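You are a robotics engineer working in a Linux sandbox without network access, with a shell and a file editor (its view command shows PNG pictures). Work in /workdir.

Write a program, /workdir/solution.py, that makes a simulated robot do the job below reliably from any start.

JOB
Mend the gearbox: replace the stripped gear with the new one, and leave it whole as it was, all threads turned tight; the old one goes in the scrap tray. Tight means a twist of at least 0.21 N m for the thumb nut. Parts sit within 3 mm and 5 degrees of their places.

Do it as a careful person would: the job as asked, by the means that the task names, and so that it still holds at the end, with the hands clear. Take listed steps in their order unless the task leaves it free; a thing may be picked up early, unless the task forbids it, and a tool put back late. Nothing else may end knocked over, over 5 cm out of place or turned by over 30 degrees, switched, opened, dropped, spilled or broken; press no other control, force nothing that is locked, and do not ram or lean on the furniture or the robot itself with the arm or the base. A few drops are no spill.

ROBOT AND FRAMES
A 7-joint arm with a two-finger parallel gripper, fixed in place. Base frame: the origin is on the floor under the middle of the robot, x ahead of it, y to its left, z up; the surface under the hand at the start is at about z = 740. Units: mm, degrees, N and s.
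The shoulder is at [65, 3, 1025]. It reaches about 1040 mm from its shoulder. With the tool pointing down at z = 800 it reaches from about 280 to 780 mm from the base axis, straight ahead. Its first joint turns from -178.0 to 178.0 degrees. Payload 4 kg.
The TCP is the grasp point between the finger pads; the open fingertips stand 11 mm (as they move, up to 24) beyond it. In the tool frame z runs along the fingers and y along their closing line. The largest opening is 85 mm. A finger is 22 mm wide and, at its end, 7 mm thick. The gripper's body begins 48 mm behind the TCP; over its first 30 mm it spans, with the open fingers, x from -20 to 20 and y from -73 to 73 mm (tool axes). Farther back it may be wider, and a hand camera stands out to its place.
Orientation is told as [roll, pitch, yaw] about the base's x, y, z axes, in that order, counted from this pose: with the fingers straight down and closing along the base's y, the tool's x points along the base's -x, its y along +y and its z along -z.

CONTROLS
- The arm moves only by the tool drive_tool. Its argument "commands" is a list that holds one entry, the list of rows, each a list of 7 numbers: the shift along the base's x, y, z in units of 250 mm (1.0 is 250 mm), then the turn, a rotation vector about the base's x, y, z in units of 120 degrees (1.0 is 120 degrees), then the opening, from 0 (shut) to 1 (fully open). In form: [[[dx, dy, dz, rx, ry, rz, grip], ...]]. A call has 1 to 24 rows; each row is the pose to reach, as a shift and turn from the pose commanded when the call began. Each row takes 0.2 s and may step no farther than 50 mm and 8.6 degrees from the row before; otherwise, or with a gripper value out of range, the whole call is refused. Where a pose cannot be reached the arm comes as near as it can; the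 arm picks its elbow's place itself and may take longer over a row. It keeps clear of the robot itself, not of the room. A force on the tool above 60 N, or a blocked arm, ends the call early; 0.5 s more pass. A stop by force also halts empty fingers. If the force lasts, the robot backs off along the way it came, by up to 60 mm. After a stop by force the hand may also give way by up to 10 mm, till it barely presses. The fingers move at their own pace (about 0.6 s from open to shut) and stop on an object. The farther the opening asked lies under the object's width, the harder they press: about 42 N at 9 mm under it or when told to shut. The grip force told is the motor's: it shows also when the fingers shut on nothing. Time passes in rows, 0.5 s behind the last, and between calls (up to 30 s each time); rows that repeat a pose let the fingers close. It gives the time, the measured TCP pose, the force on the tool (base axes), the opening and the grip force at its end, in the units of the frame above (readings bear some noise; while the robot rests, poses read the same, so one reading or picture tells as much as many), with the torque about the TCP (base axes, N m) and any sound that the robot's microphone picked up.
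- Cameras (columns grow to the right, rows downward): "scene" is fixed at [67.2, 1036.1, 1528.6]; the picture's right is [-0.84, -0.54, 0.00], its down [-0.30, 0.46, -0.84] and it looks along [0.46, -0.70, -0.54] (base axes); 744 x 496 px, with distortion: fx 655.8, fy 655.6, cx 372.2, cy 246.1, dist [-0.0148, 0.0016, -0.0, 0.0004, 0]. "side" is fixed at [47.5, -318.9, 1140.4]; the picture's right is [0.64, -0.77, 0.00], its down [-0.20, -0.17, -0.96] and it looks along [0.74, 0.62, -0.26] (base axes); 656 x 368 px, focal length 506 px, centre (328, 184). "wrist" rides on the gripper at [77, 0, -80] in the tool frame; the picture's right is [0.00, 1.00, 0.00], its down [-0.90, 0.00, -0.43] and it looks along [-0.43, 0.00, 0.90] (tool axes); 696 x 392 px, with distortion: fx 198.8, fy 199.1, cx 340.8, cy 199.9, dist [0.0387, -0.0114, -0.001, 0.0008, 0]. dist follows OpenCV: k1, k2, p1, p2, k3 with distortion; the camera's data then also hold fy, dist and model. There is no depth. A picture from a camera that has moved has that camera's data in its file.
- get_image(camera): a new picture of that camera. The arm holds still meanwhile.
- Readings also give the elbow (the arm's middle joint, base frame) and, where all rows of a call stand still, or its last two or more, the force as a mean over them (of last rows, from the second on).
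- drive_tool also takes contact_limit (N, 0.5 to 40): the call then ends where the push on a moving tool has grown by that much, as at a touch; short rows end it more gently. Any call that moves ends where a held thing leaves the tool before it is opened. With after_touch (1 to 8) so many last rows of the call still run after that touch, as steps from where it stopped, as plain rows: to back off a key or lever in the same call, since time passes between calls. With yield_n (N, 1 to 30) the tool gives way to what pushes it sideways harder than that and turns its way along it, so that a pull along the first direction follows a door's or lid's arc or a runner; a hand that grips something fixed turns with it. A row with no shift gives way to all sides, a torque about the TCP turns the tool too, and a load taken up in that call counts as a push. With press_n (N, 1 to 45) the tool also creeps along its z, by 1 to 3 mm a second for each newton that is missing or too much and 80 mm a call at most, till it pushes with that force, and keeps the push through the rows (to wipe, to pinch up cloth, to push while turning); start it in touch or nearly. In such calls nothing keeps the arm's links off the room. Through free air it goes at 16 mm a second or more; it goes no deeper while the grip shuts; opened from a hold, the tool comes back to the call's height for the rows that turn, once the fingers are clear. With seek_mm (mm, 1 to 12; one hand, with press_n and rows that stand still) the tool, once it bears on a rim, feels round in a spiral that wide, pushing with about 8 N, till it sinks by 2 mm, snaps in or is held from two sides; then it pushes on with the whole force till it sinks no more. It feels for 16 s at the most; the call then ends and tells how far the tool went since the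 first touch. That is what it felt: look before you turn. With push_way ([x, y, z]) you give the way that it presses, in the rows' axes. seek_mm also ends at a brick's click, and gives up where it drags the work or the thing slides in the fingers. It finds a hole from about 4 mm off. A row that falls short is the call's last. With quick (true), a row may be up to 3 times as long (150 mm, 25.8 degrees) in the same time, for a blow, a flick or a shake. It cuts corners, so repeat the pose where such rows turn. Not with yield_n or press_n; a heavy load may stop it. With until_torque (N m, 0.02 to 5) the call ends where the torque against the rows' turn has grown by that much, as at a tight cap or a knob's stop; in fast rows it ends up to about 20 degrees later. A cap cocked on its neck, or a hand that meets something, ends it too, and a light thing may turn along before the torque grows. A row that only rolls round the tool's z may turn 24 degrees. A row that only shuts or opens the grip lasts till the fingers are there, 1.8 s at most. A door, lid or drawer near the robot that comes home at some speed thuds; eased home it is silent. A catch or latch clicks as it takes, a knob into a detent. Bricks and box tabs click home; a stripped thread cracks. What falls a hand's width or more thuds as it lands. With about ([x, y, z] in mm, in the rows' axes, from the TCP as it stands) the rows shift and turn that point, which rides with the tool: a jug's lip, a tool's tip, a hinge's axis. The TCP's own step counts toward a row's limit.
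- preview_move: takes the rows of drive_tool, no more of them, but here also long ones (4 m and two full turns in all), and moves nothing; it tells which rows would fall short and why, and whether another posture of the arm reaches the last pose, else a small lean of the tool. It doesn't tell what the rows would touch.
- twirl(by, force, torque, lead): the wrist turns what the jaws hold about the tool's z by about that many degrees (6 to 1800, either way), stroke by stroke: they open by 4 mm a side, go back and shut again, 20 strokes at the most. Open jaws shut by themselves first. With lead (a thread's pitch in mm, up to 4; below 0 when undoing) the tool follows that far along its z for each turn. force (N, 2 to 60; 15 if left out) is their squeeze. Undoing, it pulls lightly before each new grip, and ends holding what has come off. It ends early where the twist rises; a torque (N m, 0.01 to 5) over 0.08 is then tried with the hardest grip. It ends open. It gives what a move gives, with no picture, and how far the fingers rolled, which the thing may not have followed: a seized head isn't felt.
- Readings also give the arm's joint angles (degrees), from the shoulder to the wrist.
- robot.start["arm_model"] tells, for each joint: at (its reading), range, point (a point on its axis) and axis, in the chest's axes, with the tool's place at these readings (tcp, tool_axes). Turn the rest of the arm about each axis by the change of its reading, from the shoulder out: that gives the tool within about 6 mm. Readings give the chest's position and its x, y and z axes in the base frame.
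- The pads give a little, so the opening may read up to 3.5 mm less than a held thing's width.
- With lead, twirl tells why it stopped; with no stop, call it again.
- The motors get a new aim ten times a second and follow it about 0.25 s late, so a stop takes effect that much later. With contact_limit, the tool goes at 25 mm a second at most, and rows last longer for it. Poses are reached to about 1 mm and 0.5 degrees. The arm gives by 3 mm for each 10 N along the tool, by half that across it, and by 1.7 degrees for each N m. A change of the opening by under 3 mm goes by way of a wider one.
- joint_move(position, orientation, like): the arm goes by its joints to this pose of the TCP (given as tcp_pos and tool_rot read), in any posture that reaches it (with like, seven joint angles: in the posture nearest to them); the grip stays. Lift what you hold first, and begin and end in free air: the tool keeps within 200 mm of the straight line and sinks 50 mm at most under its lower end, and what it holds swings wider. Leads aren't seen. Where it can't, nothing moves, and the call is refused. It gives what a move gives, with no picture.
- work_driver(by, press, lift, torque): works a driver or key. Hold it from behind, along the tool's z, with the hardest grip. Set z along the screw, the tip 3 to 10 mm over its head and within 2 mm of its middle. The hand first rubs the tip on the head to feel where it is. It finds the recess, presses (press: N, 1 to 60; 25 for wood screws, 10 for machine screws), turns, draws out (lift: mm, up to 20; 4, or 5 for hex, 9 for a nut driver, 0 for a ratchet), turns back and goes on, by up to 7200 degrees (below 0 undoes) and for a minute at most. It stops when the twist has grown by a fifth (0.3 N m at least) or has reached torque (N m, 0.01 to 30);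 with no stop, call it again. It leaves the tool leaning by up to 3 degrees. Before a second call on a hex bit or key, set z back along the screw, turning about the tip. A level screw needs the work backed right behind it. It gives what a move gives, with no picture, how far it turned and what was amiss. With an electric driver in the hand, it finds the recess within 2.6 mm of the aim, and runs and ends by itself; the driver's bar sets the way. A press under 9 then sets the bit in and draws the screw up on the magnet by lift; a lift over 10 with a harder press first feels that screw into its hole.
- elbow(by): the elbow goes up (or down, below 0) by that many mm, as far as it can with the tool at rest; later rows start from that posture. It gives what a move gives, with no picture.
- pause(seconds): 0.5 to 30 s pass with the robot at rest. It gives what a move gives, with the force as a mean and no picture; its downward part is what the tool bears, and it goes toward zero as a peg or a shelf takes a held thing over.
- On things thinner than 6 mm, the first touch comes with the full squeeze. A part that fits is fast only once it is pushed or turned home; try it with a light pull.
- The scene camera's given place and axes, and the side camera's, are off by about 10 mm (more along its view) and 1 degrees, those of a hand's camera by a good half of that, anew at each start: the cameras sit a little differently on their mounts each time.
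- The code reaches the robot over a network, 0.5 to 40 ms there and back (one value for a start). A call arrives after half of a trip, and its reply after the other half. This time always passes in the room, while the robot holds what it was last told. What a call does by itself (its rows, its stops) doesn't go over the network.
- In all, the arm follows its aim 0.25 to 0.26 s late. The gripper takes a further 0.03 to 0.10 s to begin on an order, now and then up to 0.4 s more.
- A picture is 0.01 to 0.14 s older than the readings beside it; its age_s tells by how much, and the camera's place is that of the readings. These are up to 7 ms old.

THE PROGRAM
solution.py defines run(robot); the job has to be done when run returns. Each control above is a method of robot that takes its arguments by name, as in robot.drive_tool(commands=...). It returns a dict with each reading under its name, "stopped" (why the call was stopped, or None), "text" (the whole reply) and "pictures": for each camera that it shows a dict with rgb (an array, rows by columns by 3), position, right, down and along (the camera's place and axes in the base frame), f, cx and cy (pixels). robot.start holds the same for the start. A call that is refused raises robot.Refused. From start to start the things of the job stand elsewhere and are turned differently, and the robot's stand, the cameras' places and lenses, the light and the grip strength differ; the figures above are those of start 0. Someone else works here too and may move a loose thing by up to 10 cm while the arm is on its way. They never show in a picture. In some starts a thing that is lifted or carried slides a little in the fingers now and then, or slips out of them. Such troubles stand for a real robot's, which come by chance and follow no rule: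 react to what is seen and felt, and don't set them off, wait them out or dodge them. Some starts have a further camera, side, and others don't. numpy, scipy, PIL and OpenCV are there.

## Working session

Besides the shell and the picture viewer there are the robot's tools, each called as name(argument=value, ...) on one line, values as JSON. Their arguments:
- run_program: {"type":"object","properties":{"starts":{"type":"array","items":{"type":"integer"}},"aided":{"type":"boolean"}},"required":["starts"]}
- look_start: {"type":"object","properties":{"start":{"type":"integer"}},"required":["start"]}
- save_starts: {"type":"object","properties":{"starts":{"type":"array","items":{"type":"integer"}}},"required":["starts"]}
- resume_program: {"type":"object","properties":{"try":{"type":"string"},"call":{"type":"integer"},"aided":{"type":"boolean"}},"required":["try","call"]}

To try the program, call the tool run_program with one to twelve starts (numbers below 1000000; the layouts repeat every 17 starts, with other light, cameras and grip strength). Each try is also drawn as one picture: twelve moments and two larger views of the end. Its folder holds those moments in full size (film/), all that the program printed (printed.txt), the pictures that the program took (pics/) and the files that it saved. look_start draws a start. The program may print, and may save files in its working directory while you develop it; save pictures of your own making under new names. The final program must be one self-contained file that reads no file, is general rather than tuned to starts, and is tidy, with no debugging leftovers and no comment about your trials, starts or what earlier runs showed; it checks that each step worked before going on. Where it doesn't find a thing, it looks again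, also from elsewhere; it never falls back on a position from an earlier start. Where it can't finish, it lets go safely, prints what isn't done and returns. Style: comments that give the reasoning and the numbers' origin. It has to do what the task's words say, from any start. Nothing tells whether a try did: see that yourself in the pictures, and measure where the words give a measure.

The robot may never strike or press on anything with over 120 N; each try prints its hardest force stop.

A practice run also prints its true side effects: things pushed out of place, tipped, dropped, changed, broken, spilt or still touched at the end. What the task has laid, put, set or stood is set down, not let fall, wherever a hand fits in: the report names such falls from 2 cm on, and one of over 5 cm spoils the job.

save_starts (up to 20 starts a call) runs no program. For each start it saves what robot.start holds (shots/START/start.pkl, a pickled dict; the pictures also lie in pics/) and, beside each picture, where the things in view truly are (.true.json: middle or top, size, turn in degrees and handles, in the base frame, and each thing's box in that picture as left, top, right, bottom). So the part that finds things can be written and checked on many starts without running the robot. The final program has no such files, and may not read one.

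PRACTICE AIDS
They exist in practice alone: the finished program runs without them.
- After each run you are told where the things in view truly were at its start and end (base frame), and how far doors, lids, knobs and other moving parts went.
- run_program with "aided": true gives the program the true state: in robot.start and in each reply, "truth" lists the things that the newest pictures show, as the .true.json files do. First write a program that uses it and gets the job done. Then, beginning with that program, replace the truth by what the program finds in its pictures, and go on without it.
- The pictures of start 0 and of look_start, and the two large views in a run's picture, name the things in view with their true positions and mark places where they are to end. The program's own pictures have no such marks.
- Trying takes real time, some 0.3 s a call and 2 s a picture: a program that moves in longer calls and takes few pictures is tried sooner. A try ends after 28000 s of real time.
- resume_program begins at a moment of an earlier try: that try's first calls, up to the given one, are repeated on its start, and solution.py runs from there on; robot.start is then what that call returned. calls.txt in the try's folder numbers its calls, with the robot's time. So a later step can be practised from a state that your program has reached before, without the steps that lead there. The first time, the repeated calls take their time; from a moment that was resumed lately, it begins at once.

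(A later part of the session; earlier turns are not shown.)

```bash
cd /workdir && ls -la . dev runs shots | head -120 && cat dev/lib1.py dev/v0.py && nproc && free -g
```

```text
.:
total 36
drwxr-xr-x  7 agent agent 4096 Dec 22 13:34 .
drwxr-xr-x 22 root  root  4096 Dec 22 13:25 ..
drwxr-xr-x  2 agent agent 4096 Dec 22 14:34 dev
drwxr-xr-x  2 agent agent 4096 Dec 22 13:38 pics
drwxr-xr-x 15 agent agent 4096 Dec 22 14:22 runs
drwxr-xr-x 22 agent agent 4096 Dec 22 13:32 shots
-rw-r--r--  1 agent agent 5870 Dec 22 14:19 solution.py
drwxr-xr-x  3 agent agent 4096 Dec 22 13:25 start0

dev:
total 72
drwxr-xr-x 2 agent agent 4096 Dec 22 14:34 .
drwxr-xr-x 7 agent agent 4096 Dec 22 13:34 ..
-rw-r--r-- 1 agent agent  745 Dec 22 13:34 e1.py
-rw-r--r-- 1 agent agent  350 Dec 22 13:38 e2.py
-rw-r--r-- 1 agent agent 2323 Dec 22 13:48 e3.py
-rw-r--r-- 1 agent agent 2897 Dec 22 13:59 e4.py
-rw-r--r-- 1 agent agent 2511 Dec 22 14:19 e5.py
-rw-r--r-- 1 agent agent 3246 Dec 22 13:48 lib0.py
-rw-r--r-- 1 agent agent 3359 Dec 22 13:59 lib1.py
-rw-r--r-- 1 agent agent  625 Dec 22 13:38 mont.py
-rw-r--r-- 1 agent agent  278 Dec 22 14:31 mount2.pkl
-rw-r--r-- 1 agent agent  762 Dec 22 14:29 mounts.pkl
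-rw-r--r-- 1 agent agent  309 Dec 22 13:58 short.sh
-rw-r--r-- 1 agent agent  465 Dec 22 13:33 summ.py
-rw-r--r-- 1 agent agent  938 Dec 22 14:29 t1.py
-rw-r--r-- 1 agent agent 1720 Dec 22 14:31 t2.py
-rw-r--r-- 1 agent agent 3122 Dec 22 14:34 t3.py
-rw-r--r-- 1 agent agent 2275 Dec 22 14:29 v0.py

runs:
total 60
drwxr-xr-x 15 agent agent 4096 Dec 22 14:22 .
drwxr-xr-x  7 agent agent 4096 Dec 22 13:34 ..
drwxr-xr-x  4 agent agent 4096 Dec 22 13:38 002_start0
drwxr-xr-x  4 agent agent 4096 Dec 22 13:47 003_start0
drwxr-xr-x  4 agent agent 4096 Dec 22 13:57 004_start10
drwxr-xr-x  4 agent agent 4096 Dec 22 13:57 004_start2
drwxr-xr-x  4 agent agent 4096 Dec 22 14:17 005_start2
drwxr-xr-x  4 agent agent 4096 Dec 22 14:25 006_start1
drwxr-xr-x  4 agent agent 4096 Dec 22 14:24 006_start10
drwxr-xr-x  4 agent agent 4096 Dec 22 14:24 006_start14
drwxr-xr-x  4 agent agent 4096 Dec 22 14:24 006_start15
drwxr-xr-x  4 agent agent 4096 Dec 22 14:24 006_start3
drwxr-xr-x  4 agent agent 4096 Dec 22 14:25 006_start5
drwxr-xr-x  4 agent agent 4096 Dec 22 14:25 006_start7
drwxr-xr-x  4 agent agent 4096 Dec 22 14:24 006_start8

shots:
total 88
drwxr-xr-x 22 agent agent 4096 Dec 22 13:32 .
drwxr-xr-x  7 agent agent 4096 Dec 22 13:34 ..
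drwxr-xr-x  3 agent agent 4096 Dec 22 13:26 0
drwxr-xr-x  3 agent agent 4096 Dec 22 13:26 1
drwxr-xr-x  3 agent agent 4096 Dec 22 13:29 10
drwxr-xr-x  3 agent agent 4096 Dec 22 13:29 11
drwxr-xr-x  3 agent agent 4096 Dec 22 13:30 12
drwxr-xr-x  3 agent agent 4096 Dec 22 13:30 13
drwxr-xr-x  3 agent agent 4096 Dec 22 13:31 14
drwxr-xr-x  3 agent agent 4096 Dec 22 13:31 15
drwxr-xr-x  3 agent agent 4096 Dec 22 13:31 16
drwxr-xr-x  3 agent agent 4096 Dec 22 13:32 17
drwxr-xr-x  3 agent agent 4096 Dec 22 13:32 18
drwxr-xr-x  3 agent agent 4096 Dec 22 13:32 19
drwxr-xr-x  3 agent agent 4096 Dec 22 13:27 2
drwxr-xr-x  3 agent agent 4096 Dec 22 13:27 3
drwxr-xr-x  3 agent agent 4096 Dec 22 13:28 4
drwxr-xr-x  3 agent agent 4096 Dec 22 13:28 5
drwxr-xr-x  3 agent agent 4096 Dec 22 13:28 6
drwxr-xr-x  3 agent agent 4096 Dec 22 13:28 7
drwxr-xr-x  3 agent agent 4096 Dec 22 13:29 8
drwxr-xr-x  3 agent agent 4096 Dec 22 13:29 9
import numpy as np, pickle, time
from scipy.spatial.transform import Rotation as Rot
LOG=[]
def E(rpy): return Rot.from_euler('xyz',rpy,degrees=True)
class Arm:
    def __init__(s,robot):
        s.robot=robot; s.r=robot.start; s.v=True
        if 'tcp_pos' not in s.r: s.r=robot.pause(seconds=0.5)
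        s.grip=min(1,s.r['finger_gap']/85) if s.r['finger_force']<2 else 0; s.sync()
    def sync(s): s.cp=s.pos; s.cr=s.rot; s.n=1
    @property
    def pos(s): return np.array(s.r['tcp_pos'],float)
    @property
    def rot(s): return E(s.r['tool_rot'])
    def say(s,tag):
        r=s.r; print(len(LOG),tag,'t',r.get('clock'),r.get('tcp_pos'),r.get('tool_rot'),'F',r.get('mean force',r.get('force')),'T',r.get('ft_torque'),'gap',r.get('finger_gap'),r.get('finger_force'),'j7',r['joint angles'][6],[l[:150] for l in r['text'].split('\n') if l.split(':')[0] not in ('clock','tcp_pos','tool_rot','force','ft_torque','finger_gap','finger_force','joint angles','elbow','chest position','chest axes','mean force',"joints allow a turn about the tool's z of") and 'as was asked' not in l],'STOP' if r['stopped'] else '')
    def call(s,name,**k):
        s.r=getattr(s.robot,name)(**k); LOG.append((name,k,s.r))
        if name!='drive_tool': s.sync()
        if s.v: s.say(name)
        return s.r
    def move(s,p=None,rpy=None,gap=None,step=40,hold=0,**k):
        d=np.zeros(3) if p is None else np.array(p,float)-s.cp
        rv=np.zeros(3) if rpy is None else (E(rpy)*s.cr.inv()).as_rotvec(degrees=True)
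        return s.by(d,rv,gap,step,hold,**k)
    def by(s,d,rv=(0,0,0),gap=None,step=40,hold=0,astep=8,**k):
        d=np.array(d,float); rv=np.array(rv,float)
        if gap is not None: s.grip=float(np.clip(gap/85,0,1))
        n=int(max(1,np.ceil(np.linalg.norm(d)/step),np.ceil(np.linalg.norm(rv)/astep)))
        done=0
        while done<n:
            m=min(24-hold,n-done)
            rows=[[*(d*i/n/250),*(rv*i/n/120),s.grip] for i in range(1,m+1)]
            done+=m
            if done==n: rows+= [rows[-1]]*hold
            r=s.call('drive_tool',commands=[[[float(x) for x in q] for q in rows]],**k)
            s.cp=s.cp+d*m/n; s.cr=Rot.from_rotvec(rv*m/n,degrees=True)*s.cr
            if r['stopped'] or 'press_n' in k or 'yield_n' in k or 'out of reach' in r['text']: s.sync(); break
            elif np.linalg.norm(r['force'])<2.5 and np.linalg.norm(d)>0:
                s.n=min(s.n+1,6); s.cp=s.cp+(s.pos-s.cp)/s.n; s.cr=Rot.from_rotvec((s.rot*s.cr.inv()).as_rotvec()/s.n)*s.cr
        return r
    def pic(s,c='wrist'):
        r=s.robot.get_image(camera=c); LOG.append(('get_image',{'camera':c,'pose':(s.r['tcp_pos'],s.r['tool_rot']),'gap':s.r['finger_gap']},r)); return r
def save(name='log.pkl'): pickle.dump(LOG,open(name,'wb'))
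def find(r,name): return [o for o in r['truth'] if o['name']==name]
def show(r,*names):
    print('   TRUE',[(o['name'],o['centre'],o['yaw'],o['tilt']) for n in names for o in find(r,n)])
def tip(gap): return float(np.interp(gap,[0,30,45,55,85],[24,23,21,19.5,11]))
def pick(a,xy,ztip,w,yaw=-90,sq=0):
    z=ztip+tip(w)
    a.move((*xy,860),(0,0,yaw),gap=w+14); a.move((*xy,z),(0,0,yaw)); a.by((0,0,0),gap=sq)
def put(a,xy,ztip,w,yaw=-90):
    z=ztip+tip(w)
    a.move((*xy,865),(0,0,yaw)); a.move((*xy,z+6),(0,0,yaw)); a.by((0,0,-10),step=2,contact_limit=3); a.by((0,0,0),gap=w+14); a.move((*xy,860))
import numpy as np, cv2, pickle
from scipy.spatial.transform import Rotation as Rot
from scipy.optimize import least_squares, minimize
from scipy import ndimage
DOWN=np.diag([-1.,1,-1])
def T(R=np.eye(3),t=(0,0,0)):
    M=np.eye(4); M[:3,:3]=R; M[:3,3]=t; return M
def dT(p): return T(Rot.from_rotvec(p[3:],degrees=True).as_matrix(),p[:3])
class V:
    def __init__(s,k,r):
        p=r['pictures']['wrist']; s.p=p; s.rgb=p['rgb'].astype(np.float32); s.truth=r.get('truth'); s.gap=k.get('gap')
        s.tool=T(Rot.from_euler('xyz',k['pose'][1],degrees=True).as_matrix()@DOWN,k['pose'][0])
        u,_,vt=np.linalg.svd(np.array([p['right'],p['down'],p['along']]).T); s.nom=T(u@vt,p['position']); s.cam=s.nom
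    def proj(s,P,cam=None):
        cam=s.cam if cam is None else cam
        q=(P-cam[:3,3])@cam[:3,:3]; x=q[...,0]/q[...,2]; y=q[...,1]/q[...,2]; k1,k2,p1,p2,k3=s.p['dist']; r2=x*x+y*y; f=1+k1*r2+k2*r2*r2
        return np.stack([(x*f+2*p1*x*y+p2*(r2+2*x*x))*s.p['f']+s.p['cx'],(y*f+p1*(r2+2*y*y)+2*p2*x*y)*s.p['fy']+s.p['cy']],-1)
    def samp(s,P):
        uv=s.proj(P); return np.stack([ndimage.map_coordinates(s.rgb[...,c],[uv[...,1],uv[...,0]],order=1,mode='nearest') for c in range(3)],-1)
    def rect(s,c,half,res):
        g=np.arange(-half,half+1e-6,res); X,Y=np.meshgrid(g,g); P=np.stack([c[0]-Y,c[1]-X,0*X+c[2]],-1); uv=s.proj(P).astype(np.float32)
        return cv2.remap(s.rgb,uv[...,0],uv[...,1],cv2.INTER_CUBIC).clip(0,255).astype(np.uint8)
def views(run): return [V(k,r) for n,k,r in pickle.load(open(f'runs/{run}/log.pkl','rb')) if n=='get_image' and k['camera']=='wrist']
def tr(v,n): return [o for o in v.truth if o['name']==n]
g=np.arange(-13,13.01,0.5); X,Y=np.meshgrid(g,g); Rr=np.hypot(X,Y); m=(Rr<12.5)&(Rr>4.5); RP=np.stack([X[m],Y[m],0*X[m]],-1)
B=np.stack([np.clip(1-abs(Rr[m]-r)/1.0,0,1) for r in np.arange(4.5,12.6,1.0)],-1); Q=np.linalg.qr(B)[0]
def ring(v,c):
    def f(d):
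        I=v.samp(RP+c+(d[0],d[1],0)).mean(-1); I-=I.mean(); return (I-Q@(Q.T@I))/np.linalg.norm(I)
    best=min(((np.sum(f((a,b))**2),a,b) for a in np.arange(-12,13,1.5) for b in np.arange(-12,13,1.5)))
    r=least_squares(f,best[1:],diff_step=None,x_scale=1,jac=lambda d:np.stack([(f(d+e)-f(d-e))/.2 for e in np.eye(2)*.1],1))
    return c+(*r.x,0),2*r.cost
2
               total        used        free      shared  buff/cache   available
Mem:               3           0           3           0           0           3
Swap:              0           0           0
```

```bash
cd /workdir && cat dev/e5.py dev/t1.py dev/t2.py dev/t3.py
```

```text
def RP(yaw,lean=0,side=0):
    return (Rot.from_euler('y',-lean,degrees=True)*Rot.from_euler('x',side,degrees=True)*Rot.from_euler('z',yaw,degrees=True)).as_euler('xyz',degrees=True)
def run(robot):
    a=Arm(robot); a.v=False; t0=time.time()
    c=np.array(find(robot.start,'gearbox cover')[0]['centre'])[:2]
    def rel(tag):
        r=a.pic(); g=find(r,'new gear')
        if g: print(tag,len(LOG),'rel',np.round(a.rot.inv().apply(np.array(g[0]['centre'])-a.pos),1),round((g[0]['yaw']-a.r['tool_rot'][2])%360),g[0]['tilt'],'gap',a.r['finger_gap'],'z',g[0]['centre'][2],a.r['clock'],(a.r['stopped'] or '')[:45])
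        return r
    try:
        a.call('joint_move',position=[620,0,1040],orientation=[0,0,180],like=[0,35,0,60,0,85,0]); a.say('survey'); r=a.pic(); show(r,'gearbox base','new gear','scrap tray') if 0 else None
        c=np.array(find(r,'gearbox cover')[0]['centre'])[:2]
        for d,z,o in (((-20,-200),920,(180,)),((-20,0),920,(180,)),((0,0),860,(135,)),((0,0),860,(90,)),((0,0),860,(180,)),((0,0),860,(180,25)),((0,0),860,(-135,10,-18)),((0,0),860,(-90,15,15)),((0,0),860,(-90,)),((0,0),900,(-90,))):
            a.move((*(c+d),z),RP(*o)); r=a.pic()
            if 'out of reach' in a.r['text']: a.say(str(o))
        a.move((*c,920),RP(180)); r=a.pic()
        g=np.array((find(r,'new gear') or find(robot.start,'new gear'))[0]['centre'])[:2]
        lean=0
        while np.hypot(g[0]-60-310*np.sin(np.radians(lean)),g[1])>712: lean+=2
        if g[0]>c[0]+70: lean=max(lean,12)
        a.move((g[0]-70,g[1],880),RP(180,lean)); a.move((g[0]-77*np.cos(np.radians(lean))+80*np.sin(np.radians(lean)),g[1],840)); r=a.pic(); a.say(f'lean {lean}')
        for k in range(4):
            G=find(r,'new gear')
            if not G or G[0]['tilt']>5: break
            g=np.array(G[0]['centre'])[:2]
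            o=RP(180,lean) if k==0 else RP(-90)
            a.move((*g,850),o,gap=57); a.move((*g,790)); a.move((g[0]-17*np.sin(np.radians(lean*(k==0))),g[1],775+(k==0)*lean*0.12),contact_limit=8,step=4); a.by((0,0,0),gap=0); rel('grip')
            p=c+(-100,60*(k%2))
            for i,q in enumerate(((*g,850),(*p,850),(*p,782))):
                a.move(q,RP(-90) if i else None,step=25)
                if a.r['stopped']: break
                rel('  carry')
            if not a.r['stopped']: a.by((0,0,-12),step=1.5,contact_limit=3)
            else: a.say('lost')
            a.by((0,0,0),gap=57); a.move((*a.cp[:2],850)); r=rel('  down')
        print(time.time()-t0)
    finally: save()
import sys; sys.path.insert(0,'dev')
from v0 import *
np.set_printoptions(precision=2,suppress=True,linewidth=200)
out={}
for s in (1,3,5,7,8,10,14,15):
    vs=views(f'006_start{s}'); c=np.array(tr(vs[0],'gearbox cover')[0]['centre']); c[2]=810
    mount=np.mean([np.linalg.inv(v.tool)@v.nom for v in vs],0)
    obs=[]
    for v in vs[2:12]:
        for i,u in enumerate((16,-25.5)):
            p,e=ring(v,c+(0,u,0))
            if e<0.3: obs.append((v,i,v.proj(p)))
    for mode in ('cam','tool'):
        def f(x):
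            return np.concatenate([v.proj(c+(0,(16,-25.5)[i],0)+x[6+3*i:9+3*i],(v.nom if mode=='cam' else v.tool@mount)@dT(x[:6]))-uv for v,i,uv in obs])
        r=least_squares(f,np.zeros(12)); sd=np.sqrt(np.diag(np.linalg.inv(r.jac.T@r.jac)))*np.std(r.fun)
        print(s,mode,len(obs),r.x,'rms %.3f'%np.std(r.fun))
        if mode=='cam': out[s]=r.x[:6]
print(sd,mount); pickle.dump(out,open('dev/mounts.pkl','wb'))
import sys; sys.path.insert(0,'dev')
from v0 import *
np.set_printoptions(precision=2,suppress=True,linewidth=200)
vs=views('004_start2'); c=np.array([640,-90,808.5]); mount=np.mean([np.linalg.inv(v.tool)@v.nom for v in vs],0)
obs=[]
for j in (0,1,2,3,4,5):
    v=vs[j]; v.cam=v.tool@mount@dT([0,0,15,0,0,0])
    for u in (16.5,-25.4):
        uv=v.proj(c+(0,u,0))
        if not(20<uv[1]<330): continue
        p,e=ring(v,c+(0,u,0))
        if e<0.3: obs.append((v,u,v.proj(p)))
f=lambda x:np.concatenate([v.proj(c+(0,u,0),v.tool@mount@dT(x))-uv for v,u,uv in obs]+[x[3:]*.3])
r=least_squares(f,np.zeros(6),loss='soft_l1',f_scale=.2); print(len(obs),r.x,np.std(r.fun))
pickle.dump(mount@dT(r.x),open('dev/mount2.pkl','wb'))
for v in vs: v.cam=v.tool@mount@dT(r.x)
ims=[]
def spec(v,c,r):
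    a=np.linspace(0,2*np.pi,720,endpoint=False); I=v.samp(np.array(c)+np.stack([-r*np.sin(a),r*np.cos(a),0*a],-1)); F=np.fft.rfft(I,axis=0); A=np.linalg.norm(F,axis=1); k=9+np.argsort(-A[9:60])[:3]; return k,A[k].round()
for j,c,h,rr in ((9,(640,-73.5,794),32,14),(9,(640,-115.4,794),32,25.5),(13,(640,-73.5,782),40,21.5),(15,(546,-118,763.5),32,25.5),(15,(547,-49,763.5),32,14),(7,(639,-301,763.5),32,21.5),(12,(547,15,765.5),32,14.5),(18,(544,132,763.5),32,21.5),(20,(640,-73.5,794),32,10),(22,(640,-90,763.5),120,10),(19,(640,-44,782),32,7),(7,(552,-334,766),120,10)):
    im=vs[j].rect(c,h,h/220); print(j,c,spec(vs[j],c,rr))
    st=10 if h<50 else 20
    for a in np.arange(-(h//st)*st,h,st):
        for b in np.arange(-(h//st)*st,h,st): cv2.circle(im,(int(round(220+a*220/h)),int(round(220+b*220/h))),1,(0,255,0),-1)
    ims.append(im)
cv2.imwrite('pics/a.png',np.vstack([np.hstack(ims[i:i+4]) for i in (0,4,8)])[...,::-1])
import sys; sys.path.insert(0,'dev')
from v0 import *
from scipy.special import ndtr
np.set_printoptions(precision=2,suppress=True,linewidth=220)
g=np.arange(-8,8.01,0.4); X,Y=np.meshgrid(g,g); R2=np.hypot(X,Y); m=(R2<7.5); NP=np.stack([X[m],Y[m],0*X[m]],-1)
Q2=np.linalg.qr(np.stack([np.clip(1-abs(R2[m]-r)/.75,0,1) for r in np.arange(0,7.6,.75)]+[X[m],Y[m]],-1))[0]
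def nut(v,c):
    def f(d):
        I=v.samp(NP+c+(d[0],d[1],0)); I-=I.mean(0); return (I-Q2@(Q2.T@I)).ravel()/np.linalg.norm(I)
    r=least_squares(f,[0,0],jac=lambda d:np.stack([(f(d+e)-f(d-e))/.2 for e in np.eye(2)*.1],1)); return c+(*r.x,0),2*r.cost
g=np.arange(-19,19.01,0.5); X,Y=np.meshgrid(g,g); m=np.hypot(X,Y)<19.5; GP=np.stack([X[m],Y[m],0*X[m]],-1); GZ=X[m]+1j*Y[m]
for s in (1,3,5,7,8,10,14,15):
    vs=views(f'006_start{s}'); c=np.array(tr(vs[0],'gearbox cover')[0]['centre']); c[2]=0
    mount=np.mean([np.linalg.inv(v.tool)@v.nom for v in vs],0); x0=pickle.load(open('dev/mounts.pkl','rb'))[s]
    P0=np.array([(0,16.5,808.5),(0,-25.4,808.5),(0,86,815),(0,-86,815)]); obs=[]
    for j,v in enumerate(vs[2:12]):
        v.cam=v.tool@mount@dT(x0)
        for i in range(4):
            p,e=(ring if i<2 else nut)(v,c+P0[i])
            if e<0.35: obs.append((v,i,v.proj(p),j))
    f=lambda x:np.concatenate([v.proj(c+P0[i]+x[6+3*i:9+3*i],v.tool@mount@dT(x[:6]))-uv for v,i,uv,j in obs])
    r=least_squares(f,np.zeros(18),loss='soft_l1',f_scale=.2); res=np.linalg.norm(r.fun.reshape(-1,2),axis=1)
    print(s,len(obs),(P0+r.x[6:].reshape(4,3)).ravel(),'by feat',np.array([np.mean([e for e,o in zip(res,obs) if o[1]==i]) for i in range(4)]),'by view',np.array([np.mean([e for e,o in zip(res,obs) if o[3]==i]) for i in range(10)]))
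    for v in vs: v.cam=v.tool@mount@dT(r.x[:6])
    G=tr(vs[13],'new gear')[0]; use=[v for v in vs[1:14] if np.linalg.norm(v.proj(np.array(G['centre']))-(341,130))<130]
    def f(x):
        out=[]
        hol=sum(ndtr((x[5]-abs(GZ-x[4]*np.exp(1j*k*np.pi/3)))/.6) for k in range(6)); bore=ndtr((x[6]-np.max([(GZ*np.exp(1j*(k+.5)*np.pi/3)).real for k in range(6)],0))/.6)
        Qg=np.linalg.qr(np.stack([hol,bore,1+0*hol,GZ.real,GZ.imag],-1))[0]
        for v in use:
            I=v.samp(GP@Rot.from_euler('z',x[3],degrees=True).as_matrix().T+x[:3]).mean(-1); I-=I.mean(); out.append((I-Qg@(Qg.T@I))/np.linalg.norm(I))
        return np.concatenate(out)
    q=least_squares(f,[*G['centre'][:2],763.7,G['yaw'],14.1,3.1,6.3],jac=lambda d:np.stack([(f(d+e)-f(d-e))/.2 for e in np.eye(7)*.1],1))
    print('   gear',len(use),q.x-[*G['centre'][:2],0,G['yaw'],0,0,0],'ring above gear top %.2f'%(808.5+r.x[8]/2+r.x[11]/2-q.x[2]))
    an=np.linspace(0,6.28,24); rg=lambda r:np.stack([r*np.cos(an),r*np.sin(an),0*an],-1)
    v=vs[2]; col=lambda v,P:np.median(v.samp(P),0)
    print('   plate',col(v,c+(32,0,764)+rg(3)*(1,20,0)).round(),'wood',col(v,c+(-90,0,751)+rg(20)).round(),'table',col(v,c+(-200,0,740)+rg(15)).round(),'nut',col(vs[5],c+P0[2]+rg(9)).round(),col(vs[9],c+P0[2]+rg(9)).round(),'gear',col(vs[13],q.x[:3]+rg(19)).round(),col(vs[14],q.x[:3]+rg(19)).round(),'blue',col(v,c+(23,-25,794)+rg(1)).round())
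```

```bash
cd /workdir && ls runs/006_start1/pics | head -50; ls runs/004_start2/pics; ls runs/005_start2/pics; cat dev/mont.py; python3 dev/mont.py pics/m.png 3 - 0.9 $(ls runs/006_start1/pics/*wrist.png | head -15)
```

```text
000_scene.json
000_scene.png
000_side.json
000_side.png
000_wrist.json
000_wrist.png
003_wrist.json
003_wrist.png
005_wrist.json
005_wrist.png
007_wrist.json
007_wrist.png
010_wrist.json
010_wrist.png
012_wrist.json
012_wrist.png
014_wrist.json
014_wrist.png
017_wrist.json
017_wrist.png
019_wrist.json
019_wrist.png
021_wrist.json
021_wrist.png
024_wrist.json
024_wrist.png
026_wrist.json
026_wrist.png
028_wrist.json
028_wrist.png
032_wrist.json
032_wrist.png
038_wrist.json
038_wrist.png
040_wrist.json
040_wrist.png
042_wrist.json
042_wrist.png
045_wrist.json
045_wrist.png
049_wrist.json
049_wrist.png
055_wrist.json
055_wrist.png
057_wrist.json
057_wrist.png
059_wrist.json
059_wrist.png
062_wrist.json
062_wrist.png
000_scene.json
000_scene.png
000_side.json
000_side.png
000_wrist.json
000_wrist.png
002_wrist.json
002_wrist.png
004_wrist.json
004_wrist.png
058_wrist.json
058_wrist.png
066_wrist.json
066_wrist.png
111_wrist.json
111_wrist.png
122_wrist.json
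122_wrist.png
124_wrist.json
124_wrist.png
132_wrist.json
132_wrist.png
134_wrist.json
134_wrist.png
136_wrist.json
136_wrist.png
142_wrist.json
142_wrist.png
145_wrist.json
145_wrist.png
152_wrist.json
152_wrist.png
157_wrist.json
157_wrist.png
160_wrist.json
160_wrist.png
167_wrist.json
167_wrist.png
172_wrist.json
172_wrist.png
174_wrist.json
174_wrist.png
182_wrist.json
182_wrist.png
185_wrist.json
185_wrist.png
187_wrist.json
187_wrist.png
189_wrist.json
189_wrist.png
191_wrist.json
191_wrist.png
193_wrist.json
193_wrist.png
196_wrist.json
196_wrist.png
198_side.json
198_side.png
199_scene.json
199_scene.png
222_wrist.json
222_wrist.png
262_wrist.json
262_wrist.png
285_wrist.json
285_wrist.png
305_wrist.json
305_wrist.png
308_wrist.json
308_wrist.png
336_wrist.json
336_wrist.png
339_wrist.json
339_wrist.png
360_wrist.json
360_wrist.png
362_wrist.json
362_wrist.png
368_wrist.json
368_wrist.png
389_wrist.json
389_wrist.png
409_wrist.json
409_wrist.png
429_wrist.json
429_wrist.png
443_wrist.json
443_wrist.png
import sys,glob
from PIL import Image,ImageDraw
out=sys.argv[1]; cols=int(sys.argv[2]); crop=sys.argv[3]; sc=float(sys.argv[4]); fs=sys.argv[5:]
ims=[]
for f in fs:
    im=Image.open(f).convert('RGB')
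    if crop!='-': im=im.crop(tuple(map(int,crop.split(','))))
    im=im.resize((int(im.width*sc),int(im.height*sc)),Image.LANCZOS); ImageDraw.Draw(im).text((2,2),f.replace('runs/','').replace('pics/',''),fill=(255,0,255)); ims.append(im)
w=max(i.width for i in ims);h=max(i.height for i in ims)
M=Image.new('RGB',(w*cols,h*((len(ims)+cols-1)//cols)))
for i,im in enumerate(ims): M.paste(im,(i%cols*w,i//cols*h))
M.save(out)
```

View /workdir/pics/m.png

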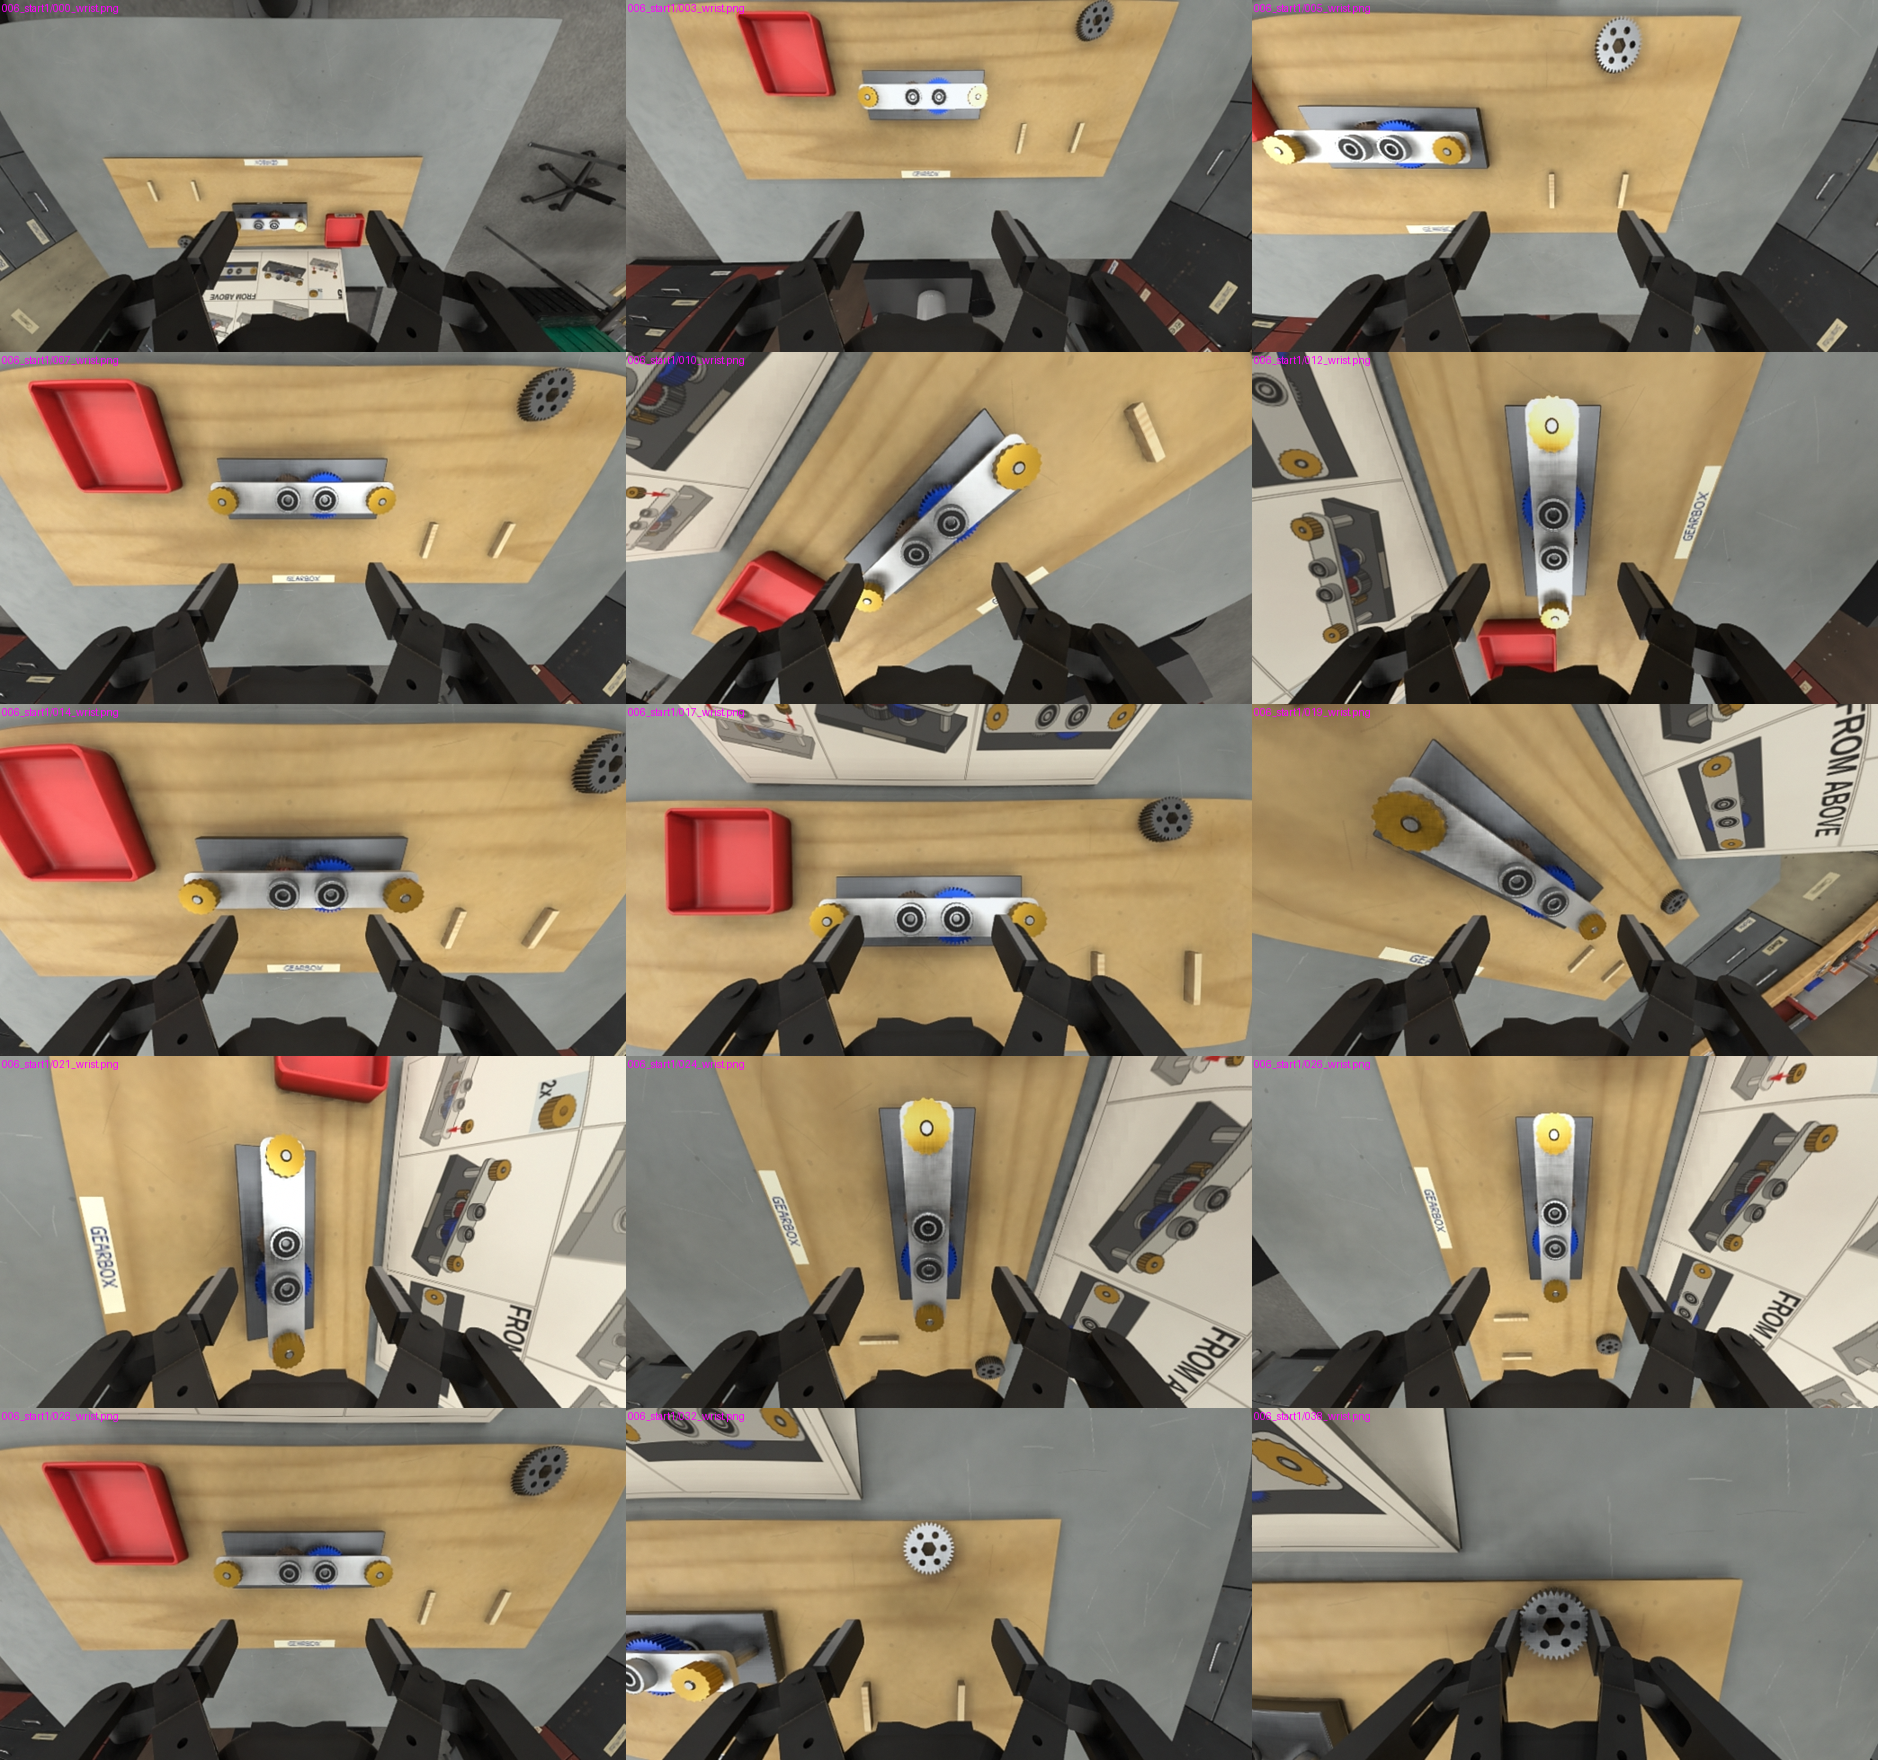

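View /workdir/start0/pics/000_scene.png

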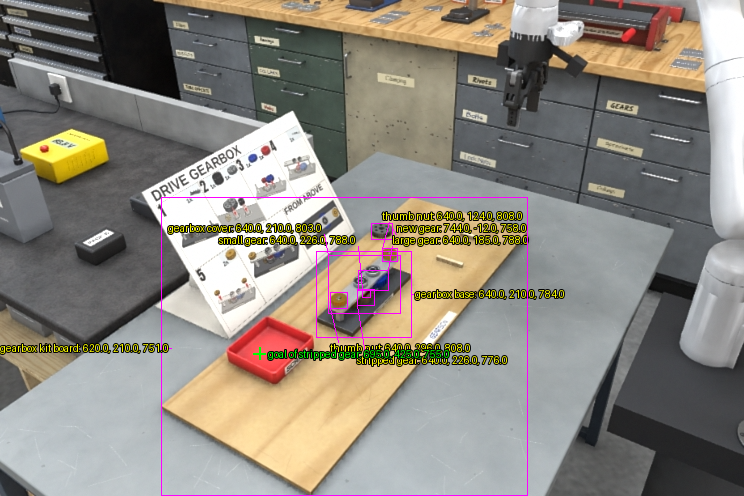

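```bash
cd /workdir && python3 dev/mont.py pics/m.png 5 160,0,520,330 1.1 $(ls runs/004_start2/pics/*wrist.png | tail -24) runs/005_start2/pics/222_wrist.png
```

```text
(no output)
```

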